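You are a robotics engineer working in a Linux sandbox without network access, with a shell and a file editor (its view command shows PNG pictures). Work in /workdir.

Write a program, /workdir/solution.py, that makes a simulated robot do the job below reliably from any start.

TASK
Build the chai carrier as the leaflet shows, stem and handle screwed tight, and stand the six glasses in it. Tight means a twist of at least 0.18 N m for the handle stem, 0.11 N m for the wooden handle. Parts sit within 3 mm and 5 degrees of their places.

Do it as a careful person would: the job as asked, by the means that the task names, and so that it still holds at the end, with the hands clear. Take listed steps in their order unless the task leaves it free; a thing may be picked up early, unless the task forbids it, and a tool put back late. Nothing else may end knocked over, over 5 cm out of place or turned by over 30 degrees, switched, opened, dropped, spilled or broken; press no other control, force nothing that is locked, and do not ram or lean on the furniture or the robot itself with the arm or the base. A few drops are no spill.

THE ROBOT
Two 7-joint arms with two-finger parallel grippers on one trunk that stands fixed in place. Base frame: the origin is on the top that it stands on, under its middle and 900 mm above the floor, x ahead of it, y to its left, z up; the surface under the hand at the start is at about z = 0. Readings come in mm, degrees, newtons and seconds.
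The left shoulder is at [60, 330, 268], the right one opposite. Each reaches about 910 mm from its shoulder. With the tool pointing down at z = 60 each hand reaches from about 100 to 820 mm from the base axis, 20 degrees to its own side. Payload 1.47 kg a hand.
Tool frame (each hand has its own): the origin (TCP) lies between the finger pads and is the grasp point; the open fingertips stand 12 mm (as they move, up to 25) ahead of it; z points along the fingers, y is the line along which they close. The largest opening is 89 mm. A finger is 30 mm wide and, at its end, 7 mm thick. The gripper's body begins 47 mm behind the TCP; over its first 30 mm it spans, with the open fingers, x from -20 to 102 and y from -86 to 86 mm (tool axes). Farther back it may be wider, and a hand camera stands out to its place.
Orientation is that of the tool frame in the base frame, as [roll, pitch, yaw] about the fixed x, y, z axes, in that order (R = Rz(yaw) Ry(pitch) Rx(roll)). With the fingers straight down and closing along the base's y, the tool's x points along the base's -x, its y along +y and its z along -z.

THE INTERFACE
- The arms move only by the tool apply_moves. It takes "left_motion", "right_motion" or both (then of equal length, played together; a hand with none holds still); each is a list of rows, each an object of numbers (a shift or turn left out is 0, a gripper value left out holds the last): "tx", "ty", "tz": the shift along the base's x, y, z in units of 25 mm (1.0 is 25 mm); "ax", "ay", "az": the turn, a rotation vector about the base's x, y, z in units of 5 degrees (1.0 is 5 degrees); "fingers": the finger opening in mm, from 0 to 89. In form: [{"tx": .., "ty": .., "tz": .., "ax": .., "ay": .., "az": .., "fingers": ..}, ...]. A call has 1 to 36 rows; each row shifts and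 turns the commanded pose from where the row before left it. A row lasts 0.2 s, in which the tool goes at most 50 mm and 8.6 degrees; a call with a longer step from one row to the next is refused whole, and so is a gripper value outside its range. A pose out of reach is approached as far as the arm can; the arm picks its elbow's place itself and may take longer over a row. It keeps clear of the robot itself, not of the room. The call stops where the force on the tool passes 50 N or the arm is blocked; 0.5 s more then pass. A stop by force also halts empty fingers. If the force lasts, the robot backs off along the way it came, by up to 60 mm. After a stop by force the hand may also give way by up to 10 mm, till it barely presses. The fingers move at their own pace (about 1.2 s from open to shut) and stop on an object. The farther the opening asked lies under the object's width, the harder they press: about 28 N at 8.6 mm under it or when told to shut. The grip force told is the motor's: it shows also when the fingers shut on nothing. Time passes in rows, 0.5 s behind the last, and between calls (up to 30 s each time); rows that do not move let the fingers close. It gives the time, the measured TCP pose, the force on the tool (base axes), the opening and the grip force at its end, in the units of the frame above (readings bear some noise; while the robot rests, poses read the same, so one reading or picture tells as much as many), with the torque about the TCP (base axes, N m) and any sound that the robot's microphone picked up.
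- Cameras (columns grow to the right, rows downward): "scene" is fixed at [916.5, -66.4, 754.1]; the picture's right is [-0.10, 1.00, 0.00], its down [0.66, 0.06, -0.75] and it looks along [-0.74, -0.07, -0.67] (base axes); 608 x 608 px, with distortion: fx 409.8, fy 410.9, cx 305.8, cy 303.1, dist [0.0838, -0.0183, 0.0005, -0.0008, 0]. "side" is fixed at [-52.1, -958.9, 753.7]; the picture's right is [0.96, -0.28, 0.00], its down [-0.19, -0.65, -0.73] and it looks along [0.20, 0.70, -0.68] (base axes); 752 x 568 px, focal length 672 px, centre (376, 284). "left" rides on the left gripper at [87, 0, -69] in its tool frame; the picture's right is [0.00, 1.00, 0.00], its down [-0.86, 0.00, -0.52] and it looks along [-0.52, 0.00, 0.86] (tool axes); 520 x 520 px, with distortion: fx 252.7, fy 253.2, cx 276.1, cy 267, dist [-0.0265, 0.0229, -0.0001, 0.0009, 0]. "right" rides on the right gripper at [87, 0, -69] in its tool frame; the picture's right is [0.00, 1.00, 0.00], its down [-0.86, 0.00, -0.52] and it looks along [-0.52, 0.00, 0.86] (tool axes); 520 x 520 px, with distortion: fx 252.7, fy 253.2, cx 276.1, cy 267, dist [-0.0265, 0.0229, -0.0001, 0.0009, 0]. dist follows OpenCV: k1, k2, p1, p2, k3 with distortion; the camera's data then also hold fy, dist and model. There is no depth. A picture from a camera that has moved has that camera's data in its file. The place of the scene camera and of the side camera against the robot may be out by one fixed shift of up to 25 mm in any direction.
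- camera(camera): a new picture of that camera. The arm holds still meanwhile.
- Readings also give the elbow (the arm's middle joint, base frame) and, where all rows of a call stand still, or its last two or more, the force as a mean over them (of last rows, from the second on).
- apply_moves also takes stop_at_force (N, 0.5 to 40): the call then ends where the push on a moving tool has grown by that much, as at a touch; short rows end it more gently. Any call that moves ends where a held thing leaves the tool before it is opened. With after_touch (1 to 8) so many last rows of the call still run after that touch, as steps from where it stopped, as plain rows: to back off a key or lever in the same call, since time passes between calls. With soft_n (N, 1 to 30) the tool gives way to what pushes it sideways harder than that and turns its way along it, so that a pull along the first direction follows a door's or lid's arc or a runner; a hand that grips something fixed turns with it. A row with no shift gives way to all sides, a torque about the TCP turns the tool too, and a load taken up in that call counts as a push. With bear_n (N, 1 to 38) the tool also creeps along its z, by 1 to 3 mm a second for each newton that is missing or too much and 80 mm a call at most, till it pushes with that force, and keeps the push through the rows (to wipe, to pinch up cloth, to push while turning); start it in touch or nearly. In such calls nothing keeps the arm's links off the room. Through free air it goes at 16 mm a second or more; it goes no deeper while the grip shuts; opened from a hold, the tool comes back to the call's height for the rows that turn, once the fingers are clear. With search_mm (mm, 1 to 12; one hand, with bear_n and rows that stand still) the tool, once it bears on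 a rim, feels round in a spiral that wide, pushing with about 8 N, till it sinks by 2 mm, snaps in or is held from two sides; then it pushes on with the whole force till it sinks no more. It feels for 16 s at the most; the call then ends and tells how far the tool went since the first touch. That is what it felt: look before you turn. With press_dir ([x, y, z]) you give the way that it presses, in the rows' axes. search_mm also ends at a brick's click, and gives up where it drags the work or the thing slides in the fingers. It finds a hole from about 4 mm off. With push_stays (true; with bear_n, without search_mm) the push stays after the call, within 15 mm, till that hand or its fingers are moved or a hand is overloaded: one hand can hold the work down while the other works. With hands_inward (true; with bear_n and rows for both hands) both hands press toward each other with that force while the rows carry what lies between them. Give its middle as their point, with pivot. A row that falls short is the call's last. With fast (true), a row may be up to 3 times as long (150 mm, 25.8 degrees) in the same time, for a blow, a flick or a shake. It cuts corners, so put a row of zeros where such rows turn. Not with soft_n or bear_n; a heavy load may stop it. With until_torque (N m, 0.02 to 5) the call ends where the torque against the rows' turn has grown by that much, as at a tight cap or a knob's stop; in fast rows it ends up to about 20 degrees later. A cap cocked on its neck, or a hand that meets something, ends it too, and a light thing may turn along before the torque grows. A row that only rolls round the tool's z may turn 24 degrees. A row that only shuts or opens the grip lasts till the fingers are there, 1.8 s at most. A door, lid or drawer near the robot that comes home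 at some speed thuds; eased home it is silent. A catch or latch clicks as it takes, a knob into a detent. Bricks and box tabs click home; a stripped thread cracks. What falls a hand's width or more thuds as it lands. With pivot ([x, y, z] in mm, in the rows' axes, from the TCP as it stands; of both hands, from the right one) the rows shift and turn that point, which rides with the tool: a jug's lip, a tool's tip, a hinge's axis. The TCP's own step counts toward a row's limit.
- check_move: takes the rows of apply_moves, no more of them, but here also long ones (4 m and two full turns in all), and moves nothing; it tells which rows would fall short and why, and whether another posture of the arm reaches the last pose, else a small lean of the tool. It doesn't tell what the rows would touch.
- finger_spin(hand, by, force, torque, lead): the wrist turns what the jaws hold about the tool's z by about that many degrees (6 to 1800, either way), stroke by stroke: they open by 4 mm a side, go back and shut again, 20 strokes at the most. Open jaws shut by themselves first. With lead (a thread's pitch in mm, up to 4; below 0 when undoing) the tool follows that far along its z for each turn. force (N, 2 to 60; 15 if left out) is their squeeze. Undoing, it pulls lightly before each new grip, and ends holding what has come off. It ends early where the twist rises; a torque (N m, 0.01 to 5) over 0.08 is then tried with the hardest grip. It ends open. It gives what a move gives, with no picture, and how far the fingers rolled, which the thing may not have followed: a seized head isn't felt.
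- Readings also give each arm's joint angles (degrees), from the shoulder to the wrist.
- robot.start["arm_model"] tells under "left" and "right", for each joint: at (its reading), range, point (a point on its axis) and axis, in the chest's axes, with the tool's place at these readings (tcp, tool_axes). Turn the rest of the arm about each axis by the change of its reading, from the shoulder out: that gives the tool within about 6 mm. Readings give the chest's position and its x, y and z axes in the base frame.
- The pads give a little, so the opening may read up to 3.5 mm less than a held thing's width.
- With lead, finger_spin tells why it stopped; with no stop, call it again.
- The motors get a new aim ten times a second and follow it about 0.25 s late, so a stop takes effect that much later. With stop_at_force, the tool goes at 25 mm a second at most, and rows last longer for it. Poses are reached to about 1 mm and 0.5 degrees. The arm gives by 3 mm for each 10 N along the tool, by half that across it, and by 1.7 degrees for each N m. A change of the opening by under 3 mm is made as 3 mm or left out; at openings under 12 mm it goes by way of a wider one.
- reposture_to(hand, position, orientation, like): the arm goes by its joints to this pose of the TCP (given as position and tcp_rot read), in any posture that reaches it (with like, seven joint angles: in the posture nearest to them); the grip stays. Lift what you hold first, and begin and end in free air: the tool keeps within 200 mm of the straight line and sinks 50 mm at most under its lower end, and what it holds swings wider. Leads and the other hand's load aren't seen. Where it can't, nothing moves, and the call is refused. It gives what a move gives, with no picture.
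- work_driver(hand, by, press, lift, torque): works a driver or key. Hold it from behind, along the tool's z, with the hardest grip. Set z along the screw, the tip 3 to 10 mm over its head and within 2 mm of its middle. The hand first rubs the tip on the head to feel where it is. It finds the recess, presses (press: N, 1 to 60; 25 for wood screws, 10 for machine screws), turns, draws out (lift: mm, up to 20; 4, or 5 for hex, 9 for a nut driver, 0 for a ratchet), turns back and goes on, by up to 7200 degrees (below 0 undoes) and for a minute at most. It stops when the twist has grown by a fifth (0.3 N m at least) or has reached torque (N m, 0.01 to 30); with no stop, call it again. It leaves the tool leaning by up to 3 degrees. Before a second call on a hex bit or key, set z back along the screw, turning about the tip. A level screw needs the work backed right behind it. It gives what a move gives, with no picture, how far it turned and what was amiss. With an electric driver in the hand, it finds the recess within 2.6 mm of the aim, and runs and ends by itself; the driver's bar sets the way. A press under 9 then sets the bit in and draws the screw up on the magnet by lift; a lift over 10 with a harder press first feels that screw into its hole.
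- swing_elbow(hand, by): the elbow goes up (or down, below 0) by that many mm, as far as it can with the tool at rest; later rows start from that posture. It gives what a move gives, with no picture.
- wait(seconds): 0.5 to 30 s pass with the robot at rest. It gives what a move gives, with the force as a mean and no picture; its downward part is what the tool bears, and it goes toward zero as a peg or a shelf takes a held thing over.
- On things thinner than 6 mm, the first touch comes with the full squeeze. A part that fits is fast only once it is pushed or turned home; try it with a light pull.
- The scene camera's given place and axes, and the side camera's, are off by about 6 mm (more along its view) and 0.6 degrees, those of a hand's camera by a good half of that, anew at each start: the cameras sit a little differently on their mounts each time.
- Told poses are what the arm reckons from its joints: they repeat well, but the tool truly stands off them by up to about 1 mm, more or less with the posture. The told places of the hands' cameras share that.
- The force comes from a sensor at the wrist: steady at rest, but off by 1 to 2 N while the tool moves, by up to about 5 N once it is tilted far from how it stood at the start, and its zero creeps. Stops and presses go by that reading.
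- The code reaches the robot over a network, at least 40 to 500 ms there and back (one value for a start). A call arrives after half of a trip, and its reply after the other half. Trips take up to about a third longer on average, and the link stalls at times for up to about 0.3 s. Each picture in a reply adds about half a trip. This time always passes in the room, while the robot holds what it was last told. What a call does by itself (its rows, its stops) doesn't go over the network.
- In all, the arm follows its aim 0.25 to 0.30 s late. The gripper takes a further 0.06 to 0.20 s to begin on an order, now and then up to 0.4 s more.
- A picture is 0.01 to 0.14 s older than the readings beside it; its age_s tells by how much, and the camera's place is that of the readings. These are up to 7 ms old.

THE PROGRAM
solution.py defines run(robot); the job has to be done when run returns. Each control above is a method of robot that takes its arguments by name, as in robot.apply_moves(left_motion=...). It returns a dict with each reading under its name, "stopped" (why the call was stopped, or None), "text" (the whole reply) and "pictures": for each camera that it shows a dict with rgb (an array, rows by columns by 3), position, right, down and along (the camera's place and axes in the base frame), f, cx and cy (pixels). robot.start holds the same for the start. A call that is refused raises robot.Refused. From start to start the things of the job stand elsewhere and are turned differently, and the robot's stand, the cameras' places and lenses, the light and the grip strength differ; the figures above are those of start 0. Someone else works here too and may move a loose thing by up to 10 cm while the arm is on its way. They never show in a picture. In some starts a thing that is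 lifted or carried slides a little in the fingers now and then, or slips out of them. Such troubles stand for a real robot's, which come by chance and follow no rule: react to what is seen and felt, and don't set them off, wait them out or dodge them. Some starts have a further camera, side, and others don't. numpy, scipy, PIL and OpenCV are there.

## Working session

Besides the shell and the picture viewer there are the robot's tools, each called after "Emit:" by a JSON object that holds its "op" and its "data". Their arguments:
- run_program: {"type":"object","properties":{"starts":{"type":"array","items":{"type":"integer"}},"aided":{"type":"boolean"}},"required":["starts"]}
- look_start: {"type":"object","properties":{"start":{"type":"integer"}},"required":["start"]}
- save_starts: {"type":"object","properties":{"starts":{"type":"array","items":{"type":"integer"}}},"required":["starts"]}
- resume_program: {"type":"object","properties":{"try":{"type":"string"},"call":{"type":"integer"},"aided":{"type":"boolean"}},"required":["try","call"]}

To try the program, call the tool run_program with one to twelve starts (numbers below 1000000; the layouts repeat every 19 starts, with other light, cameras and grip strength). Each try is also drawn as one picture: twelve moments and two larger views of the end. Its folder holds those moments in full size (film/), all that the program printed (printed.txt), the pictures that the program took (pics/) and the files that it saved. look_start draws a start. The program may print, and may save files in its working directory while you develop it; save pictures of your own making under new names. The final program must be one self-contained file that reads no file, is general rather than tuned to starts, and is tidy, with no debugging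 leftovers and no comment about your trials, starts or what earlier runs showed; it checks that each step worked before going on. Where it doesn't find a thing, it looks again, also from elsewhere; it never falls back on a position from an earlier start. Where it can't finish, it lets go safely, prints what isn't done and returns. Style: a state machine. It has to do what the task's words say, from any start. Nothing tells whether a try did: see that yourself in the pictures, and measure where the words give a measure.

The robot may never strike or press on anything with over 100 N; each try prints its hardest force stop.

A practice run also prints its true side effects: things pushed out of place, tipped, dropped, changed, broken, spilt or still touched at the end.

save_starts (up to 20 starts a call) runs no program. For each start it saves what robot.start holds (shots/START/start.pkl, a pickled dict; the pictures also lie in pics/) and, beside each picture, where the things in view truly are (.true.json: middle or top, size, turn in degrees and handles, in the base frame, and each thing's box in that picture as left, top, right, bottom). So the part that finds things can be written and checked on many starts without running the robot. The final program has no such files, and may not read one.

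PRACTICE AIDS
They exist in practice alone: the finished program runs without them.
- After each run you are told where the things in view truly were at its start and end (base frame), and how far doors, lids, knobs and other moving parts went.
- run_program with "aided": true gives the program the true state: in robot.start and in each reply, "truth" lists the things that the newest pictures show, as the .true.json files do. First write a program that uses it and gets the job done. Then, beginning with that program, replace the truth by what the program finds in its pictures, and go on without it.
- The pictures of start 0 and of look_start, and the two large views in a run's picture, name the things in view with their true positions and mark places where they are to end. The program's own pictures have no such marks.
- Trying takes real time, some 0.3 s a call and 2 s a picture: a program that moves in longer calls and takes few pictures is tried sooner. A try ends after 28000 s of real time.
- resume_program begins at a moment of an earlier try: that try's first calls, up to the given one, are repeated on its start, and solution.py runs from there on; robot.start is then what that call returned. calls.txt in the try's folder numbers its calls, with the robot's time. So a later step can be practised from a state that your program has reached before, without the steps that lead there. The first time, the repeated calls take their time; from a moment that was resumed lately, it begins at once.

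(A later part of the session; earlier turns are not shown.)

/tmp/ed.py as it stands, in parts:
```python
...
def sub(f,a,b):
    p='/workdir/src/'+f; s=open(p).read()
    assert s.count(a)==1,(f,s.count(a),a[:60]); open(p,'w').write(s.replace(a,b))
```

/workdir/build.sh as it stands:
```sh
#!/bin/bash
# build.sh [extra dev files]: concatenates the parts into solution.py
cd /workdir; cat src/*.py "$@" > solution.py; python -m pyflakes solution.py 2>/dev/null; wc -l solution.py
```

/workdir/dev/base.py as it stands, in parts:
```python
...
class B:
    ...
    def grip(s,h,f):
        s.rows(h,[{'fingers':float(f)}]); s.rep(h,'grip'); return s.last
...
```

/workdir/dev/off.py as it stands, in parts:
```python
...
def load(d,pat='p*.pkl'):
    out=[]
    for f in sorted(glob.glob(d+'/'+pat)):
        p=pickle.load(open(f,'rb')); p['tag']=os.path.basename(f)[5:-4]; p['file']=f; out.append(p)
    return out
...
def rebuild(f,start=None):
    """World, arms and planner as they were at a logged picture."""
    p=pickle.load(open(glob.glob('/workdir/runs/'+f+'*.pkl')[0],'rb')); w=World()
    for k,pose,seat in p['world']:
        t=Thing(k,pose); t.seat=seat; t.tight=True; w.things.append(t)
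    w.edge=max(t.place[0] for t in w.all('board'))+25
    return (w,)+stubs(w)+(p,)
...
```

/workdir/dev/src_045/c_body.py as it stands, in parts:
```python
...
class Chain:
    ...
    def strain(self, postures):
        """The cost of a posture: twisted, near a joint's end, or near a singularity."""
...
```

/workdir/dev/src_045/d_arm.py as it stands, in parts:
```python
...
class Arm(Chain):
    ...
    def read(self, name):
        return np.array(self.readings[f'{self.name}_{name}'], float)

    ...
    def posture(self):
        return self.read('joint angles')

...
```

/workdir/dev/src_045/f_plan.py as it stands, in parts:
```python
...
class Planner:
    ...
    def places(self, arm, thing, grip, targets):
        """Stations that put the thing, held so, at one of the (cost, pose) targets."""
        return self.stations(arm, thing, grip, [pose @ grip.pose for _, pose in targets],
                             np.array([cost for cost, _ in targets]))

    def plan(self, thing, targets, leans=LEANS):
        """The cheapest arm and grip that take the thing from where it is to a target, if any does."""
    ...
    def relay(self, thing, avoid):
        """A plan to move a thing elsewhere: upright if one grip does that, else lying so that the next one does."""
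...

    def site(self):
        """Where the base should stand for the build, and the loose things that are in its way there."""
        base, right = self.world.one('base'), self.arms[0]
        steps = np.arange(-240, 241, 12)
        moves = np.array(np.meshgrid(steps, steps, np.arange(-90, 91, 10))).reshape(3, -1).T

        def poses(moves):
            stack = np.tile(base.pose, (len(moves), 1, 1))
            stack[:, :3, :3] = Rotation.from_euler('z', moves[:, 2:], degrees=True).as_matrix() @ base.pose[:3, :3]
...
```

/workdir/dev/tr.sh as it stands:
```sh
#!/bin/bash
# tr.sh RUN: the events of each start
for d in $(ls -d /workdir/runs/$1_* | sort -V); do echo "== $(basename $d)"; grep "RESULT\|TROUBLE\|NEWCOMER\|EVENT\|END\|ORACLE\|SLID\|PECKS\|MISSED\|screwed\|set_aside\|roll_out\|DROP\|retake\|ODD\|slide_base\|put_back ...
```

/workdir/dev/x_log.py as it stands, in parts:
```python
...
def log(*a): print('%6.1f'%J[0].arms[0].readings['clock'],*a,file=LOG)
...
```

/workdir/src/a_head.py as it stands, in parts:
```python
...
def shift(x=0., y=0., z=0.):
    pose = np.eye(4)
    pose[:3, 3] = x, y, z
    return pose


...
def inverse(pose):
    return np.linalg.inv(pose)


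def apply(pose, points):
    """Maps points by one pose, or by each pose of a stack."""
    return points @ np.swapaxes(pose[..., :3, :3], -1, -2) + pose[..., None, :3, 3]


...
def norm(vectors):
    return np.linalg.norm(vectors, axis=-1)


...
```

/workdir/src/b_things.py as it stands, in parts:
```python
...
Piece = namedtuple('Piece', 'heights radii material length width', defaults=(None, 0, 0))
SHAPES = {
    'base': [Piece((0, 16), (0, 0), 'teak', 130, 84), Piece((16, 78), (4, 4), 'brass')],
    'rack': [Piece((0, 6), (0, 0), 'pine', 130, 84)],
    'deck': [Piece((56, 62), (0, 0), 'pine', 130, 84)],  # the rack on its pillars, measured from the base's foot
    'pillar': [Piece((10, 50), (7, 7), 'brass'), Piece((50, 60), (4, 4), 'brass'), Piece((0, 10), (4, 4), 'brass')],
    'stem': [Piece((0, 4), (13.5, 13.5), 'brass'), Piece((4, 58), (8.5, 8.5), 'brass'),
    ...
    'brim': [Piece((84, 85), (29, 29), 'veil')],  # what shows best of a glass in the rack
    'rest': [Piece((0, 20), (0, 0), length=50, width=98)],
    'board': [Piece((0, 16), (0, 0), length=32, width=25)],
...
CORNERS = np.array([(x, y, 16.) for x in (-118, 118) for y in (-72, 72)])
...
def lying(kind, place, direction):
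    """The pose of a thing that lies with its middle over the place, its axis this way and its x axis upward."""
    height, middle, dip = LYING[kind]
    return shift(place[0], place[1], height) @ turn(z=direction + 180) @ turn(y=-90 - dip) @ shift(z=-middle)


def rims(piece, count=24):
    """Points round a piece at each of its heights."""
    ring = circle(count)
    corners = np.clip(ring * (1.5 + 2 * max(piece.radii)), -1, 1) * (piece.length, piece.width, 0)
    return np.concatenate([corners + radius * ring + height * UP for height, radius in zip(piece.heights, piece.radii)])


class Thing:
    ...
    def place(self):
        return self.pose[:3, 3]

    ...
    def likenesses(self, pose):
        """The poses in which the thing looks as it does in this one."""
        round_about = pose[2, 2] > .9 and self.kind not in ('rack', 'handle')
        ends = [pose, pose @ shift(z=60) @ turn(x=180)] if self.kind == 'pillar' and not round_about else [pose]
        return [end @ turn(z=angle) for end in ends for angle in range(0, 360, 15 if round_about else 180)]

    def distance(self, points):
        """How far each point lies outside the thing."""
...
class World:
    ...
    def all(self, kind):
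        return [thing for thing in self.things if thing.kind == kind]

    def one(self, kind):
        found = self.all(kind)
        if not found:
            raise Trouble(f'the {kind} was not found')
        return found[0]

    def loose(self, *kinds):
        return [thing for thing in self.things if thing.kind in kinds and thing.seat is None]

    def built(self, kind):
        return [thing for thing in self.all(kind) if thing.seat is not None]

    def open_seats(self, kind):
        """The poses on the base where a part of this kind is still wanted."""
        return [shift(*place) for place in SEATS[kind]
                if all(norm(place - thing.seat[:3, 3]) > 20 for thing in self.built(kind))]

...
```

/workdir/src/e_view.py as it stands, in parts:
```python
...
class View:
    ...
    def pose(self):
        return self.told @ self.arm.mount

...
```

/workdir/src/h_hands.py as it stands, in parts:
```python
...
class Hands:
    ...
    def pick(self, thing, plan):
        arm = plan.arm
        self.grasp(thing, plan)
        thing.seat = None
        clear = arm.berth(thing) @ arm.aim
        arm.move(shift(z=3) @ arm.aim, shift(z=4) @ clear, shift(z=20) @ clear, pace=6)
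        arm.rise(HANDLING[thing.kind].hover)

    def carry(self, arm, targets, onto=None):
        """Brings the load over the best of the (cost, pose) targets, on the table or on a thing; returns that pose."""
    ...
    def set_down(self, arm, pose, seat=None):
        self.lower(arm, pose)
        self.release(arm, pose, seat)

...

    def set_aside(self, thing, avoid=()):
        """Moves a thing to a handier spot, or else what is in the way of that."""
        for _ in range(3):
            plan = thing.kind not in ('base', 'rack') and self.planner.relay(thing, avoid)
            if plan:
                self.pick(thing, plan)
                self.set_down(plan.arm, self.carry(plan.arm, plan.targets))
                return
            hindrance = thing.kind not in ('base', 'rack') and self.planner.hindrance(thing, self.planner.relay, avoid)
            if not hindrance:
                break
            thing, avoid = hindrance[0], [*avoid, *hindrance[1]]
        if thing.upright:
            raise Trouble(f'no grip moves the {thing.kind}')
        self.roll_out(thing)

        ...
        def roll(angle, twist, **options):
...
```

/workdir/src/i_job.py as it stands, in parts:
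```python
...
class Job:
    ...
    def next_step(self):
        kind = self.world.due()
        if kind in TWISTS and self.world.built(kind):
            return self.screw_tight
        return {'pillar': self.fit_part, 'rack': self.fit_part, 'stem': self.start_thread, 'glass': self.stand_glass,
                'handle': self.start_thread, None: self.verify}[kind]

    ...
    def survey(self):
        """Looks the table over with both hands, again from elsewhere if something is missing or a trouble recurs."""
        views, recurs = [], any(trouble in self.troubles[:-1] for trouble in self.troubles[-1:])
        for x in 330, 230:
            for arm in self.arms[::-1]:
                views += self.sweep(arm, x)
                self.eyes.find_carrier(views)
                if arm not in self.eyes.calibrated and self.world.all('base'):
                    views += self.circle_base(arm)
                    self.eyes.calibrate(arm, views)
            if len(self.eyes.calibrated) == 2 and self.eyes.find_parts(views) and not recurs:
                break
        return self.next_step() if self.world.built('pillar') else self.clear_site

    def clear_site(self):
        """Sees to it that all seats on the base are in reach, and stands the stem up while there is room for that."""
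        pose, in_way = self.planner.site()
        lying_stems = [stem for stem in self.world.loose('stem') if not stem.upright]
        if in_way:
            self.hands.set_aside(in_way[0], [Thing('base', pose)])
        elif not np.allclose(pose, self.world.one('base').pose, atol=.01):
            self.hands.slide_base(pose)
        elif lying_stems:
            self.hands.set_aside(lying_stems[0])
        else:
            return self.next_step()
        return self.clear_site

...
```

View /tmp/m.png

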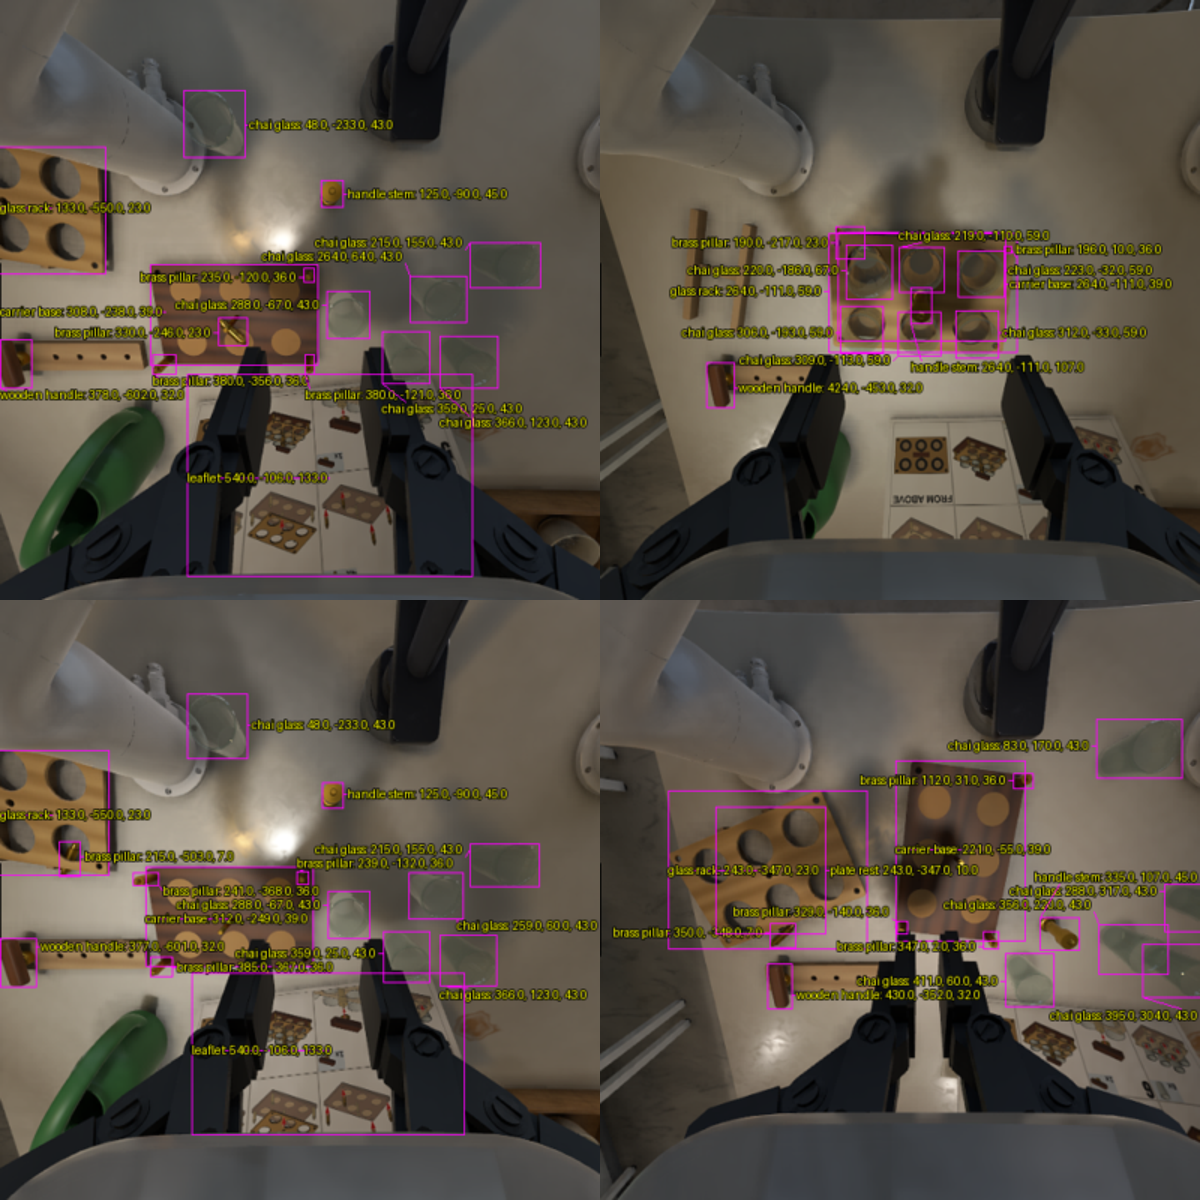

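```bash
cd /workdir; cat dev/x_log.py | head -90; for d in runs/*/; do if [ -f $d/log.txt ] && grep -q "left the tool" $d/log.txt && ! grep -q "DROP" $d/log.txt; then echo -n "$(basename $d):$(grep -c 'EVENT.*left the tool' $d/log.txt) "; fi; done; echo; for d in runs/038_* runs/045_*; do echo -n "$(basename $d):$(grep -c 'left the tool' $d/calls.txt) "; done; head -5 runs/045_start414/calls.txt
```

```text
# ---- development logging (never in the final file)
import pickle, time, traceback
np.set_printoptions(precision=1,suppress=True,linewidth=200)
KINDS={'carrier base':'base','glass rack':'rack','brass pillar':'pillar','chai glass':'glass','handle stem':'stem','wooden handle':'handle'}
LOG=open('log.txt','w',buffering=1); J=[None]; N=[0]; TRUTH=[[]]; SEEN={}; T0=time.time()
def log(*a): print('%6.1f'%J[0].arms[0].readings['clock'],*a,file=LOG)
def desc(x):
    if isinstance(x,Thing): return f'{x.kind}{x.middle.round(0)}'
    if isinstance(x,Arm): return x.name
    if isinstance(x,Plan): return f'plan({x.cost:.0f},{x.arm.name},g{x.grip.cost:.0f})'
    if isinstance(x,np.ndarray) and x.shape==(4,4): return f'{x[:3,3]}'
    if isinstance(x,(str,int,float,bool,np.floating,np.bool_)) or x is None: return str(round(x,1) if isinstance(x,float) else x)
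    return ''
def trace(cls,name,after=None,before=True):
    f=getattr(cls,name)
    def g(s,*a,**k):
        if before: log(name,*[desc(x) for x in a])
        try: r=f(s,*a,**k)
        except Trouble as t:
            if not getattr(t,'told',0): t.told=1; log('TROUBLE in',name,':',t)
            raise
        if after: after(s,r,*a)
        return r
    setattr(cls,name,g)
for n in 'survey clear_site fit_part start_thread screw_tight stand_glass verify recover give_up'.split(): trace(Job,n)
for n in 'put_back set_aside slide_base roll_out retake'.split(): trace(Hands,n)
def true_of(kind,c):
    ts=[t for t in TRUTH[0] if KINDS[t['name']]==kind]
    return min(ts,key=lambda t:norm(t['centre']-c)) if ts else None
def cmp(thing,pose=None):
    th=Thing(thing.kind,thing.pose if pose is None else pose); t=true_of(th.kind,th.middle)
    return '' if not t else f"true-est {t['centre']-th.middle} yaw {t['yaw']} est {heading(th.pose[:,0]):.1f} tilt {t['tilt']}"
trace(Hands,'grasp',lambda s,r,thing,plan: log('  grasped w',plan.arm.opening,'hold',plan.arm.hold[:3,3],'F',plan.arm.read('wrist_force'),'q',plan.arm.posture))
trace(Hands,'insert',lambda s,r,arm,pose,*a: log('  inserted off',(r-pose)[:2,3],'F',arm.read('wrist_force'),'T',arm.readings[arm.name+'_torque']),False)
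trace(Hands,'lower',lambda s,r,arm,pose: log('  lowered %.1f'%r,'SLID' if abs(r)>2.5 else '',(arm.pose@arm.hold-pose)[:2,3],'F',arm.read('wrist_force')),False)
trace(Eyes,'follow',lambda s,r,views,thing,*a: log('  follow',desc(thing),'LOST' if r is None else ('moved %s '%(r-thing.pose)[:2,3]+cmp(thing,r)),'score %.2f seen %.2f'%LAST[0][1:]),False)
trace(Eyes,'offset',lambda s,r,views,thing: (r is not None or len(views)==1 or thing.seat is not None) and log('  shows',desc(thing),r is not None,'score %.2f'%LAST[0].score,(LAST[0].pose-thing.pose)[:3,3],cmp(thing)),False)
def _insp(s,r,a):
    th=Thing(a.load.kind,a.pose@a.hold); t=true_of(th.kind,th.middle)
    d=None if not t else (t['centre']-th.middle)@a.pose[:3,:3]
    log('  inspect',a.hold[:3,3],'w',a.opening,'true-est(tool)',d,'tilt',t and t['tilt'],'est tilt %.1f'%np.degrees(np.arccos(min(1,th.pose[2,2]))),'MISSED' if t and norm(d)>3.5 else '')
trace(Eyes,'inspect',_insp,False)
trace(Hands,'enter',lambda s,r,arm,pose,*a: (r is None or norm((r-pose)[:2,3])>.1 or abs(r-pose).max()>.001) and log('  PECKS',None if r is None else (r-pose)[:2,3]),False)
trace(Eyes,'newcomers',lambda s,r,*a: r and log('  NEWCOMER',desc(s.world.things[-1]),cmp(s.world.things[-1])),False)
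trace(Eyes,'find_parts',lambda s,r,*a: log('  parts',r,*[desc(t)+'*'*(t.seat is not None)+'_'*(not t.upright) for t in s.world.things if t.kind in COUNTS]),False)
LAST=[Sighting(np.eye(4),0,0)]; _fit=fit
def fit(*a,**k): LAST[0]=_fit(*a,**k); return LAST[0]
def _look(s,arm):
    r=s.robot.camera(camera=arm.name); d=dict(r['pictures'][arm.name]); TRUTH[0]=[t for t in r.get('truth') or [] if t['name'] in KINDS]
    tag=[f.name for f in traceback.extract_stack() if f.name in('run','roll_out','sweep','circle_base','grasp','carry','inspect','fetch','fit_part','stand_glass')][-1]; tag={'fit_part':'confirm','stand_glass':'confirm'}.get(tag,tag)
    d.update(truth=r.get('truth'),tool=arm.pose,w=arm.opening,arm=arm.name,load=arm.load and arm.load.kind,hold=arm.hold,mount=arm.mount,
             world=[(t.kind,t.pose,t.seat) for t in s.world.things],clock=arm.readings['clock'])
    pickle.dump(d,open(f'p{N[0]:03d}_{tag}.pkl','wb'))
    if tag not in('sweep','circle_base'): log('  picture',N[0],tag)
    N[0]+=1; return View(r['pictures'][arm.name],arm)
Eyes.look=_look
_call=Arm.call; CALLS=open('moves.txt','w',buffering=1)
def _c(s,control,**k):
    try: r=_call(s,control,**k)
    except Refusal as t: log('  REFUSED',t,s.name,s.posture,'->',np.array(k.get('like',[])),'other',s.other.posture); raise
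    R=s.readings; snd=[l for l in R['text'].split('\n') if 'sound' in l or 'heard' in l]
    print('%6.1f'%R['clock'],control,s.name,len(k.get(s.name+'_motion',[])),{x:k[x] for x in k if x in('stop_at_force','until_torque')},s.pose[:3,3],'w',s.opening,'F',s.read('wrist_force'),'T',R[s.name+'_torque'],'q',s.posture,(r or '')[:70],snd or '',file=CALLS)
    if snd or r and not(set(k)&{'stop_at_force','until_torque'}) or r and 'left the' in r: log('  EVENT',control,r,snd,s.pose[:3,3])
    return r
Arm.call=_c
_screw=Hands.screw
def _s(s,arm):
    p=arm.load; y=heading(p.seat[:,0])
    try: _screw(s,arm)
    finally: log('  screwed',p.kind,'turned %.0f'%p.turned,'yaw %.0f -> %.0f'%(y,heading(p.seat[:,0])),'T',arm.readings[arm.name+'_torque'],'z',arm.pose[2,3])
Hands.screw=_s
def run(robot):
    j=J[0]=Job(robot)
    try: j.run()
    finally: log('END troubles',len(j.troubles),'real %.0f cpu %.0f'%(time.time()-T0,time.process_time())); print('troubles',len(j.troubles))
Job.MOST_TROUBLES=9
_next=Job.next_step
def _n(s):
    if s.arms[0].readings['clock']>2200: s.troubles+=['dev time limit']*9
    return _next(s)
Job.next_step=_n
023_start9:2 026_start104:1 026_start95:1 026_start98:1 030_start115:1 035_start192:1 035_start193:3 035_start200:1 035_start208:3 036_start208:1 036_start209:1 036_start217:1 036_start220:1 039_start401:1 044_start254:1 044_start261:1 
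038_start400:0 038_start401:0 038_start402:0 038_start403:0 038_start404:0 038_start405:0 038_start406:0 038_start407:0 038_start408:0 038_start409:0 038_start410:0 038_start411:0 045_start412:0 045_start413:0 045_start414:0 045_start415:0 045_start416:0 045_start417:0 045_start418:0 045_start419:0 045_start420:0 045_start421:0 045_start422:0 045_start423:0 1 1.9 s reposture_to
2 3.9 s reposture_to
3 5.7 s reposture_to
4 9.5 s reposture_to
5 13.2 s reposture_to
```

```bash
cd /workdir; cat > /tmp/e.py <<'E'
import glob,re,os
n=0
for d in sorted(glob.glob('/workdir/runs/0[2-5]*')):
    f=d+'/log.txt'
    if not os.path.exists(f) or os.path.basename(d)<'023': continue
    L=open(f).read().split('\n')
    if any('DROP' in l or 'ODD' in l for l in L): continue
    n+=1
    for i,l in enumerate(L):
        if 'TROUBLE' in l and ('left the' in l or 'lost' in l):
            g=[x for x in L[:i] if ' grasp ' in x]
            ev=[x for x in L[max(0,i-3):i] if 'EVENT' in x]
            nx=[x for x in L[i:] if '  parts' in x]
            print(os.path.basename(d),g[-1][7:48] if g else '',ev[-1][-22:] if ev else l[20:70],'->',re.findall(r'(?:pillar|glass|handle|stem)\[[^\]]*\]_',nx[0]) if nx else None, nx[0][9:20] if nx else '')
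print(n)
E
python /tmp/e.py
```

```text
023_start9 grasp pillar[ 430. -419.   36.] plan(25,r [ 429.7 -419.6  178.9] -> ['stem[ 214. -114.   13.]_'] parts True 
023_start9 grasp glass[406. 236.  42.] plan(42,right [] [405.3 235.  213.7] -> None 
026_start104 grasp stem[ 214. -114.   13.] plan(78,lef [ 236.2 -120.   155.8] -> ['stem[ 219. -118.   13.]_'] parts True 
026_start95 grasp glass[397. 264.  42.] plan(44,right '] [397.6 263.1 235. ] -> ['glass[438. 189.  24.]_'] parts True 
026_start98 grasp glass[108. 137.  42.] plan(39,left, [] [110.6 136.8 234.4] -> ['glass[188. 170.  24.]_'] parts True 
030_start115 grasp pillar[ 430. -180.   36.] plan(27,l [ 430.2 -180.4  177.7] -> ['pillar[ 528. -166.    7.]_'] parts True 
035_start192 grasp glass[217. 155.  42.] plan(39,right [] [215.  152.5 200.6] -> ['glass[135. 178.  24.]_'] parts True 
035_start193 grasp stem[110. -90.  13.] plan(49,left,g [ 141.6 -105.    50. ] -> ['stem[112. -87.  13.]_'] parts True 
035_start193 grasp handle[ 429. -351.   32.] plan(99,r [ 428.2 -350.6  228.3] -> ['handle[ 363. -426.   11.]_'] parts True 
035_start193 grasp handle[302. 234.  11.] plan(53,left '] [280.3 263.1 214.2] -> ['handle[ 86. 247.  11.]_'] parts True 
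035_start200 grasp pillar[ 380. -551.   36.] plan(65,r [ 378.4 -551.6  179.3] -> [] parts True 
035_start208 grasp stem[245.  75.  13.] plan(45,left,g [] [264.7  49.  155.6] -> ['stem[248.  71.  13.]_'] parts True 
035_start208 grasp glass[369. 222.  42.] plan(17,right [] [370.2 220.  219.4] -> ['glass[318. 278.  24.]_'] parts True 
035_start208 grasp handle[ 430. -453.   32.] plan(48,r [ 430.8 -451.9  168.1] -> None 
036_start208 grasp glass[247. 285.  42.] plan(43,left, [] [245.3 285.9 220.1] -> ['glass[217. 206.  24.]_'] parts True 
036_start209 grasp pillar[ 429. -499.   36.] plan(65,r [ 429.1 -499.3  179.4] -> [] parts True 
036_start217 grasp rack[ 225. -536.   23.] plan(35,rig [ 224.7 -536.7  169.9] -> [] parts True 
036_start220 grasp stem[206. 130.  13.] plan(63,left,g [] [178.3 127.5 197.8] -> ['stem[154.  76.  13.]_'] parts True 
039_start401 grasp pillar[ 379. -430.   36.] plan(31,r [ 378.  -429.5  179.5] -> [] parts True 
76
```

```bash
cd /workdir; grep -l "plate rest" shots/*/pics/*.true.json | head -3; python - <<'E'
import json,glob
S=set()
for f in glob.glob('/workdir/shots/*/pics/*.true.json'):
    d=json.load(open(f)); d=d if isinstance(d,list) else d.get('things',d)
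    for t in d:
        if t['name'] in('plate rest','parts board','glass rack'): S.add((t['name'],str(t['size'])))
print(sorted(S)[:20])
E
ls runs/053_start271/p*.pkl | tail -32 | head -12 | xargs -n1 basename | tr '\n' ' '
```

```text
shots/11/pics/000_left.true.json
shots/11/pics/000_right.true.json
shots/11/pics/000_scene.true.json
[('glass rack', '[260.0, 168.0, 6.0]'), ('parts board', '[230.0, 50.0, 23.0]'), ('plate rest', '[90.0, 180.0, 20.0]')]
p090_sweep.pkl p091_sweep.pkl p092_sweep.pkl p093_sweep.pkl p094_sweep.pkl p095_sweep.pkl p096_sweep.pkl p097_sweep.pkl p098_sweep.pkl p099_sweep.pkl p100_sweep.pkl p101_sweep.pkl 
```

```bash
cd /workdir; export OMP_NUM_THREADS=1 OPENBLAS_NUM_THREADS=1; cat > /tmp/f.py <<'E'
exec(open('/workdir/dev/off.py').read())
SHAPES['rest']=[Piece((0,20),(0,0),length=45,width=90)]
w,arms,pl,p=rebuild('053_start271/p101')
w.things=[t for t in w.things if not(t.kind=='pillar' and t.seat is None)]
pil=Thing('pillar',lying('pillar',(350,-348),-139)); w.things.append(pil)
rack=w.one('rack'); P=rack.pose.copy(); base=w.one('base')
T=[(0,base.pose@q) for s in w.open_seats('pillar') for q in Thing('pillar',shift(z=6)).likenesses(s)]
for dy in 0,-20,-40,-60:
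    rack.pose=P@shift(y=dy*np.sign(P[0,1]))
    print(dy,rack.place,'col',min(c.distance(apply(rack.pose,rims(rack.pieces[0],200))).min() for c in arms[0].trunk),end=' ')
    a=pl.plan(pil,T); b=pl.relay(pil,())
    try: c=pl.roll(pil); c=(c[1][0].cost,c[2])
    except Trouble: c=None
    print(a and a.cost,b and b.cost,c)
E
python /tmp/f.py
```

```text
0 [ 241.9 -346.4   20. ] col 18.95020719232406 None False (np.float64(45.0484653154656), array([ 0.7, -0.8, -0. ]))
-20 [ 223.2 -353.3   20. ] col 6.0 None False (np.float64(45.0484653154656), array([ 0.7, -0.8, -0. ]))
-40 [ 204.4 -360.3   20. ] col -5.016181636045594 None False (np.float64(45.0484653154656), array([ 0.7, -0.8, -0. ]))
-60 [ 185.7 -367.3   20. ] col -12.0 None False (np.float64(45.0484653154656), array([ 0.7, -0.8, -0. ]))
```

```bash
cd /workdir; export OMP_NUM_THREADS=1 OPENBLAS_NUM_THREADS=1; python - <<'E'
exec(open('/tmp/ed.py').read())
sub('b_things.py',"length=50, width=98)],","length=45, width=90)],")
sub('f_plan.py','''    def site(self):''','''    def uncover(self):
        """A plan to shift the rack along its rest, if a pillar lies by it or may have rolled under it."""
        world = self.world
        if not (world.loose('rack') and world.all('rest')):
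            return None
        rack, rest = world.one('rack'), world.one('rest')
        causes = [pillar for pillar in world.loose('pillar') if rack.distance(pillar.middle) < 30]
        causes += world.all('board') * (len(world.all('pillar')) < len(CORNERS))
        others = [thing for thing in world.things if thing not in (rack, rest, *causes)] + self.arms[0].trunk
        targets = []
        for y in range(-66, 67, 11) if causes else ():
            pose = rest.pose @ shift(0, y, 20)
            gain = norm(pose[:3, 3] - causes[0].place) - norm(rack.place - causes[0].place)
            if gain > 8 and all(other.distance(apply(pose, rims(rack.pieces[0], 150))).min() > 3 for other in others):
                targets += [(-gain, like) for like in rack.likenesses(pose)]
        return self.plan(rack, targets)

    def site(self):''')
sub('h_hands.py','''    def set_aside(self, thing, avoid=()):
        """Moves a thing to a handier spot, or else what is in the way of that."""
        for _ in range(3):
            plan = thing.kind not in ('base', 'rack') and self.planner.relay(thing, avoid)
            if plan:
                self.pick(thing, plan)
                self.set_down(plan.arm, self.carry(plan.arm, plan.targets))
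                return
''','''    def transfer(self, thing, plan):
        self.pick(thing, plan)
        self.set_down(plan.arm, self.carry(plan.arm, plan.targets))

    def set_aside(self, thing, avoid=()):
        """Moves a thing to a handier spot, or else what is in the way of that."""
        for _ in range(3):
            plan = thing.kind not in ('base', 'rack') and self.planner.relay(thing, avoid)
            if plan:
                return self.transfer(thing, plan)
''')
sub('i_job.py','''        return self.next_step() if self.world.built('pillar') else self.clear_site

''','''        return self.shift_rack if recurs else self.clear_site

    def shift_rack(self):
        """Moves the rack a little if it may be in the way of a pillar, and then looks again."""
        plan = self.planner.uncover()
        if not plan:
            return self.clear_site
        self.hands.transfer(self.world.one('rack'), plan)
        return self.survey

''')
sub('i_job.py','''        pose, in_way = self.planner.site()
''','''        if self.world.built('pillar'):
            return self.next_step()
        pose, in_way = self.planner.site()
''')
E
cat > /tmp/f.py <<'E'
exec(open('/workdir/dev/off.py').read())
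for r in '053_start271/p101','053_start268/p090':
    w,arms,pl,p=rebuild(r); t0=time.time(); a=pl.uncover(); print(r,a and (a.cost,a.arm.name,(a.places[0].pose@inverse(a.grip.pose))[:3,3],w.one('rack').place),time.time()-t0)
E
python /tmp/f.py; awk 'length>120{print FILENAME": "FNR}' src/*.py; cat dev/x_drop.py
```

```text
053_start271/p101 (np.float64(67.51893373443254), 'right', array([ 221.5, -354.4,   20. ]), array([ 241.9, -346.4,   20. ])) 0.37923669815063477
053_start268/p090 (np.float64(3.142330732911771), 'right', array([  89.3, -543.6,   20. ]), array([ 132.7, -550.5,   20. ])) 0.09019303321838379
# ---- fault injection: lets things fall early in their lift
_pick=Hands.pick; DROPS={}
def _p(s,thing,plan):
    a=plan.arm
    if not DROPS:
        rng=DROPS['rng']=np.random.default_rng(int(abs(a.robot.start['left_position'][0]*977+a.robot.start['left_position'][1]*131+a.robot.start['right_position'][0]*53)))
        DROPS.update(glass=sorted(rng.choice(6,2,replace=False)),handle=[0]*(rng.random()<.6),stem=[0]*(rng.random()<.4),rack=[0]*(rng.random()<.3),pillar=[],n={})
    rng=DROPS['rng']; k=thing.kind; n=DROPS['n'].get(k,0)
    if thing.upright: DROPS['n'][k]=n+1
    if not thing.upright or n not in DROPS[k]: return _pick(s,thing,plan)
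    s.grasp(thing,plan); thing.seat=None; clear=a.berth(thing)@a.aim; h=rng.uniform(35,70)
    a.move(shift(z=3)@a.aim,shift(z=4)@clear,shift(z=20)@clear,pace=6); a.move(shift(z=h-20)@a.aim)
    v=turn(z=rng.uniform(0,360))[:3,0]*{'glass':20,'handle':12,'stem':8,'rack':4,'pillar':6}[k]; p=a.aim[:3,3]; before=a.aim
    a.glide(shift(*p)@turn(*v)@shift(*-p)@a.aim); log('DROP',desc(thing),'h %.0f'%h); a.load=None; a.glide(a.grip.opening); a.glide(shift(z=60)@before)
    raise Trouble('injected drop')
Hands.pick=_p
Job.MOST_TROUBLES=8
def _n(s):
    if s.arms[0].readings['clock']>2400: s.troubles+=['dev time limit']*19
    return _next(s)
Job.next_step=_n
_fp=Eyes.find_parts
def _f(s,views):
    r=_fp(s,views); T={}
    for f in range(N[0]-len(views),N[0]):
        try:
            for t in pickle.load(open(f'p{f:03d}_sweep.pkl','rb'))['truth'] or []:
                if t['name'] in KINDS: T[t['name'],tuple(t['centre'])]=t
        except OSError: pass
    for t in T.values():
        k=KINDS[t['name']]; m=[x for x in s.world.all(k)]; d=min([norm(x.middle-t['centre']) for x in m]+[999])
        if d>4.5 or 4<t['tilt']<83 or t['tilt']>93 or k in('handle','rack') and t['tilt']>3: log('  ODD',k,t['centre'],'yaw',t['yaw'],'tilt',t['tilt'],'miss %.0f'%d,'pic',N[0]-1)
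    return r
Eyes.find_parts=_f
```

```bash
cd /workdir; sed -i "s/for n in 'put_back set_aside slide_base roll_out retake'/for n in 'put_back set_aside slide_base roll_out retake transfer'/; s/^for n in 'survey clear_site/for n in 'shift_rack survey clear_site/" dev/x_log.py; sed -i 's/|ODD\\|/|ODD\\|transfer rack\\|/' dev/tr.sh; ./build.sh dev/x_log.py dev/x_prop.py
```

```text
1929 solution.py
```

Emit:
{"op": "run_program", "data": {"starts": [268,271], "aided": true}}

```text
start 268: the program ran to its end; ended at 598 s after 351 calls; force stops 0; side effects: none; picture: runs/054_start268/film.png
truly, at the start (base frame, mm): carrier base middle [224.0, -250.0, 39.0], turned -90.0 degrees; glass rack middle [133.0, -550.0, 23.0], turned -99.0 degrees; brass pillar middle [379.0, -430.0, 36.0], turned 90.0 degrees; brass pillar middle [379.0, -470.0, 36.0], turned 90.0 degrees; brass pillar middle [379.0, -510.0, 36.0], turned 90.0 degrees; brass pillar middle [379.0, -550.0, 36.0], turned 90.0 degrees; chai glass middle [362.0, -279.0, 43.0], turned 113.0 degrees; chai glass middle [288.0, -67.0, 43.0], turned -70.0 degrees; chai glass middle [48.0, -233.0, 43.0], turned 19.0 degrees; chai glass middle [359.0, 25.0, 43.0], turned 133.0 degrees; chai glass middle [366.0, 123.0, 43.0], turned -93.0 degrees; chai glass middle [215.0, 155.0, 43.0], turned 175.0 degrees; handle stem middle [149.0, 40.0, 13.0], turned -113.0 degrees; wooden handle middle [379.0, -602.0, 32.0], turned 0.0 degrees; leaflet middle [540.0, -106.0, 133.0], turned -82.0 degrees; watering can middle [600.0, -470.0, 105.0], turned 160.0 degrees
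truly, at the end (base frame, mm): carrier base middle [307.0, -238.0, 39.0], turned -90.0 degrees; glass rack middle [307.0, -239.0, 59.0], turned 90.0 degrees; brass pillar middle [235.0, -356.0, 36.0], turned -1.0 degrees; brass pillar middle [235.0, -121.0, 36.0], turned -54.0 degrees; brass pillar middle [379.0, -357.0, 36.0], turned 67.0 degrees; brass pillar middle [379.0, -121.0, 36.0], turned -48.0 degrees; chai glass middle [259.0, 60.0, 43.0], turned -122.0 degrees; chai glass middle [288.0, -67.0, 43.0], turned -70.0 degrees; chai glass middle [48.0, -233.0, 43.0], turned 19.0 degrees; chai glass middle [359.0, 25.0, 43.0], turned 133.0 degrees; chai glass middle [366.0, 123.0, 43.0], turned -93.0 degrees; chai glass middle [215.0, 155.0, 43.0], turned 175.0 degrees; handle stem middle [125.0, -90.0, 45.0], turned -34.0 degrees; wooden handle middle [377.0, -601.0, 32.0], turned 0.0 degrees; leaflet middle [540.0, -106.0, 133.0], turned -82.0 degrees; parts board middle [376.0, -519.0, 12.0], turned -90.0 degrees
troubles 2

start 271: the program ran to its end; ended at 1082 s after 583 calls; force stops 0; side effects: none; picture: runs/054_start271/film.png
truly, at the start (base frame, mm): carrier base middle [221.0, -56.0, 39.0], turned -7.0 degrees; glass rack middle [244.0, -347.0, 23.0], turned -69.0 degrees; brass pillar middle [429.0, -180.0, 36.0], turned 90.0 degrees; brass pillar middle [429.0, -220.0, 36.0], turned 90.0 degrees; brass pillar middle [429.0, -260.0, 36.0], turned 90.0 degrees; brass pillar middle [429.0, -300.0, 36.0], turned 90.0 degrees; chai glass middle [190.0, 123.0, 43.0], turned -155.0 degrees; chai glass middle [234.0, 437.0, 43.0], turned 175.0 degrees; chai glass middle [83.0, 170.0, 43.0], turned 114.0 degrees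; chai glass middle [356.0, 220.0, 43.0], turned -152.0 degrees; chai glass middle [395.0, 304.0, 43.0], turned 179.0 degrees; chai glass middle [288.0, 317.0, 43.0], turned 150.0 degrees; handle stem middle [242.0, 226.0, 13.0], turned -167.0 degrees; wooden handle middle [429.0, -352.0, 32.0], turned 0.0 degrees; watering can middle [650.0, -220.0, 105.0], turned 160.0 degrees; spray bottle trigger middle [767.0, 106.0, 225.0], turned to -0.0 degrees (shut 0.0, open 20.0)
truly, at the end (base frame, mm): carrier base middle [220.0, -55.0, 39.0], turned -7.0 degrees; glass rack middle [244.0, -347.0, 23.0], turned -69.0 degrees; brass pillar middle [329.0, -139.0, 36.0], turned 67.0 degrees; brass pillar middle [346.0, 4.0, 36.0], turned 34.0 degrees; brass pillar middle [187.0, 87.0, 7.0], turned 99.0 degrees; brass pillar middle [390.0, -322.0, 16.0], turned -151.0 degrees; chai glass middle [189.0, 125.0, 43.0], turned -155.0 degrees; chai glass middle [234.0, 437.0, 43.0], turned 175.0 degrees; chai glass middle [83.0, 170.0, 43.0], turned 114.0 degrees; chai glass middle [356.0, 220.0, 43.0], turned -152.0 degrees; chai glass middle [395.0, 304.0, 43.0], turned 179.0 degrees; chai glass middle [288.0, 317.0, 43.0], turned 150.0 degrees; handle stem middle [336.0, 106.0, 45.0], turned -39.0 degrees; wooden handle middle [429.0, -352.0, 32.0], turned 0.0 degrees; parts board middle [429.0, -270.0, 12.0], turned -90.0 degrees; plate rest middle [244.0, -347.0, 10.0], turned -69.0 degrees
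truly, parts that move: spray bottle trigger turns from 0 (shut) to 20 (open) degrees: -0 at the start, -0 to -0 on the way, -0 at the end
Not done: pillar (2), rack (1), stem (1), glass (6), handle (1), tightening the stem, tightening the handle
Last troubles: the right hand cannot get there; the right hand cannot get there; the right hand cannot get there
troubles 10
```

```bash
cd /workdir; dev/tr.sh 054 150 | grep -A40 start271; grep -n "REFUSED" runs/054_start271/log.txt | head -5 | cut -c1-250; grep "  parts" runs/054_start271/log.txt | tail -1 | cut -c1-500
```

```text
== 054_start271
  62.8 set_aside stem[242. 226.  13.]
 111.2 set_aside stem[380. 105.  13.]
 156.4 DROP: slide 17 lean 15
 170.4   lowered 16.8 SLID [-0.  -0.9] F [-0.1 -0.5 -0.1]
 190.3 DROP: slide 18 lean 30
 203.5   lowered 18.0 SLID [0.2 0.2] F [ 0.3 -0.1  0.4]
 249.0 DROP pillar against base [227.4  47.6   1.5]
 253.3 TROUBLE in fit_part : injected drop
 320.8 DROP pillar against board [ 374.6 -302.3    1.5]
 325.3 TROUBLE in fit_part : injected drop
 410.9 set_aside pillar[ 391. -323.   17.]
 426.4 TROUBLE in grasp : the right hand cannot get there
 470.3 set_aside pillar[ 393. -324.   17.]
 484.4 TROUBLE in grasp : the right hand cannot get there
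 574.6 set_aside pillar[ 390. -323.   17.]
 592.7 TROUBLE in grasp : the hand is stopped on its way down to the pillar
 635.0 set_aside pillar[ 392. -325.   17.]
 649.4 TROUBLE in grasp : the right hand cannot get there
 739.5 set_aside pillar[ 390. -324.   17.]
 757.2 TROUBLE in grasp : the right hand cannot get there
 850.9 set_aside pillar[ 391. -323.   17.]
 867.1 TROUBLE in grasp : the right hand cannot get there
 959.0 set_aside pillar[ 391. -324.   17.]
 974.8 TROUBLE in grasp : the right hand cannot get there
1063.9 set_aside pillar[ 391. -323.   17.]
1080.6 TROUBLE in grasp : the right hand cannot get there
1082.4 END troubles 10 real 1372 cpu 172
   refusals: 0
1063.9   parts True base[220. -55.  39.] pillar[345.   3.  36.]* pillar[ 329. -140.   36.]* rack[ 242. -347.   23.] handle[ 428. -352.   32.] stem[336. 107.  45.] pillar[ 391. -323.   17.]_ pillar[188.  87.   7.]_ glass[189. 125.  42.] glass[396. 304.  42.] glass[357. 220.  42.] glass[289. 317.  42.] glass[236. 437.  42.] glass[ 83. 171.  42.]
```

```bash
cd /workdir; awk '$1>405 && $1<430' runs/054_start271/moves.txt | cut -c1-210; awk '$1>570 && $1<595' runs/054_start271/moves.txt | cut -c1-250 | tail -4;  awk '$1>405 && $1<430' runs/054_start271/log.txt | cut -c1-150; grep -n "check_move" runs/054_start271/calls.txt | awk '$2>405 && $2<430' | head
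```

```text
 407.2 reposture_to right 0 {} [ 259.6 -236.8  387.5] w 29.6 F [-0.3  0.  -0.6] T [0.01, -0.04, -0.02] q [  3.7 -39.    9.3 122.1   9.3 108.2  10.8]  
 410.9 reposture_to right 0 {} [ 229.8 -110.5  380.2] w 29.6 F [-0.3 -0.1 -0.6] T [0.03, -0.04, -0.02] q [  45.4  -29.1   -1.8  118.2    9.6  101.4 -135. ]  
 422.1 apply_moves right 1 {} [ 229.7 -109.6  379.9] w 21.6 F [-0.4 -0.2 -0.4] T [0.04, -0.06, -0.03] q [  45.3  -29.    -1.8  118.1    9.7  101.3 -134.9]  
 424.3 reposture_to right 0 {} [320.1  83.3 364.3] w 21.6 F [-0.7 -0.3 -0.3] T [0.07, -0.09, -0.13] q [   5.7  -37.1   39.9  138.7   78.3   41.7 -102.1]  
 426.4 reposture_to right 0 {} [ 368.2 -310.8  179.5] w 21.6 F [-0.6 -0.4  0.8] T [0.12, 0.08, 0.09] q [-31.  -43.7  81.5 160.6 142.1 -20.  -63.7]  
 428.1 apply_moves right 4 {} [ 367.9 -311.   203.5] w 31.6 F [-0.6 -0.4  0.5] T [0.09, 0.04, 0.07] q [-24.3 -40.3  71.9 159.5 139.3 -25.3 -66.9]  
 429.2 apply_moves right 2 {} [ 368.1 -311.1  239.7] w 31.6 F [-0.4 -0.5  0.2] T [0.08, 0.03, 0.07] q [-14.6 -37.6  58.2 156.4 137.6 -32.4 -73.6]  
 588.9 reposture_to right 0 {} [324.5  81.9 366.6] w 27.6 F [-0.6 -0.4 -0.3] T [0.08, -0.07, -0.11] q [   5.   -37.    39.9  138.3   78.1   41.8 -102.8]  
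 591.1 reposture_to right 0 {} [ 372.5 -313.8  179.8] w 27.6 F [-0.2 -0.4  0.5] T [0.1, 0.07, 0.05] q [-33.1 -43.4  81.7 159.8 142.  -19.7 -64.4]  
 592.7 apply_moves right 5 {} [ 370.3 -313.2  138.8] w 27.6 F [-0.4 -0.4  0.8] T [0.11, 0.09, 0.08] q [-41.1 -50.   96.4 161.2 147.  -11.8 -58.6]  
 594.3 apply_moves right 4 {} [ 370.  -313.1  162.6] w 37.6 F [ 0.1 -0.1  0.3] T [0.06, 0.07, 0.0] q [-35.7 -45.6  87.9 161.2 142.6 -16.5 -60.3]  
 410.9   follow base[220. -54.  39.] moved [-0.3  0. ] true-est [ 0.2 -0.6 -0. ] yaw -7.0 est 173.3 tilt 0 score 0.67 seen 1.00
 410.9   parts True base[220. -54.  39.] pillar[345.   3.  36.]* pillar[ 329. -140.   36.]* rack[ 242. -347.   23.] handle[ 428. -352.   32.] stem[336
 410.9 shift_rack
 410.9 clear_site
 410.9 fit_part
 410.9 set_aside pillar[ 391. -323.   17.]
 410.9 transfer pillar[ 391. -323.   17.] plan(247,right,g50)
 410.9 grasp pillar[ 391. -323.   17.] plan(247,right,g50)
 426.4 TROUBLE in grasp : the right hand cannot get there
 426.4 recover
 429.2 survey
240:240 411.0 s check_move
245:245 426.5 s check_move
```

```bash
cd /workdir; export OMP_NUM_THREADS=1 OPENBLAS_NUM_THREADS=1; ls runs/054_start271/p*.pkl | tail -1; cat > /tmp/f.py <<'E'
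exec(open('/workdir/dev/off.py').read())
import glob
w,arms,pl,p=rebuild('054_start271/'+os.path.basename(sorted(glob.glob('/workdir/runs/054_start271/p*.pkl'))[-1])[:4])
pil=min(w.loose('pillar'),key=lambda t:t.place[1]); print(pil.middle,pil.pose[:3,2])
b=pl.relay(pil,()); print(b and (b.cost,b.grip.cost,b.arm.name,[(round(s.cost),s.posture,b.arm.strain(s.posture[None])) for s in b.picks],b.places[0].cost))
try: c=pl.roll(pil); print(c[0].name,c[1][0].cost,c[2])
except Trouble: print(None)
E
python /tmp/f.py
```

```text
runs/054_start271/p114_sweep.pkl
[ 391.9 -324.1   16.7] [-0.8  0.5 -0.4]
(np.float64(229.74917732650118), 50.0, 'right', [(96, array([-32.9, -44.6,  80.9, 159. , 146.6, -19.9, -69.5]), array([63.1]))], np.float64(82.73595834482447))
right -6.178057223497457 [-0.5 -0.9 -0. ]
```

```bash
cd /workdir; cat runs/0[3-5]*/log.txt | grep "grasped" | sed 's/.*q \[//; s/\]//' | awk '{print $6}' | sort -n | awk '{a[NR]=$1} END{print NR; for(i=1;i<=25;i++) printf "%s ",a[i]}'; echo; grep -c "cannot get there" runs/0[3-5]*/log.txt | grep -v ":0"
```

```text
1296
4.8 5.1 5.1 5.2 5.2 5.2 5.2 5.3 5.3 5.3 6.5 9.8 14.5 14.5 15.3 15.3 17. 17.2 19.9 20.1 20.2 20.3 20.4 20.5 20.9 
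runs/031_start112/log.txt:9
runs/031_start123/log.txt:2
runs/031_start134/log.txt:1
runs/034_start123/log.txt:1
runs/041_start238/log.txt:7
runs/054_start271/log.txt:7
```

```bash
cd /workdir; for f in runs/0[3-5]*/moves.txt; do n=$(sed 's/.* q \[//; s/\].*//' $f | awk '$6<0' | wc -l); [ $n -gt 0 ] && echo -n "$(dirname $f | cut -c6-):$n "; done; echo; grep -m3 -B3 "cannot get there" runs/041_start238/log.txt | cut -c1-140 | tail -8; grep -B2 -A1 -m1 " -[0-9.]* *[-0-9.]*\]  $" /dev/null
```

```text
041_start238:14 054_start271:25 
 361.6 recover
 361.6 put_back right
 361.6 TROUBLE in put_back : the right hand cannot get there
--
 374.1   REFUSED reposture_to was refused: it found no way there; nothing moved right [107.7  52.4 -51.5 110.1   5.8 -25.9  29.3] -> [116.8 
 375.3   REFUSED reposture_to was refused: it found no way there; nothing moved right [108.4  51.3 -50.4 109.8   6.3 -23.6  30.5] -> [116.8 
 376.5   REFUSED reposture_to was refused: it found no way there; nothing moved right [110.9  56.7 -53.7 107.3   6.8 -27.3  35. ] -> [116.8 
 376.5 TROUBLE in put_back : the right hand cannot get there
```

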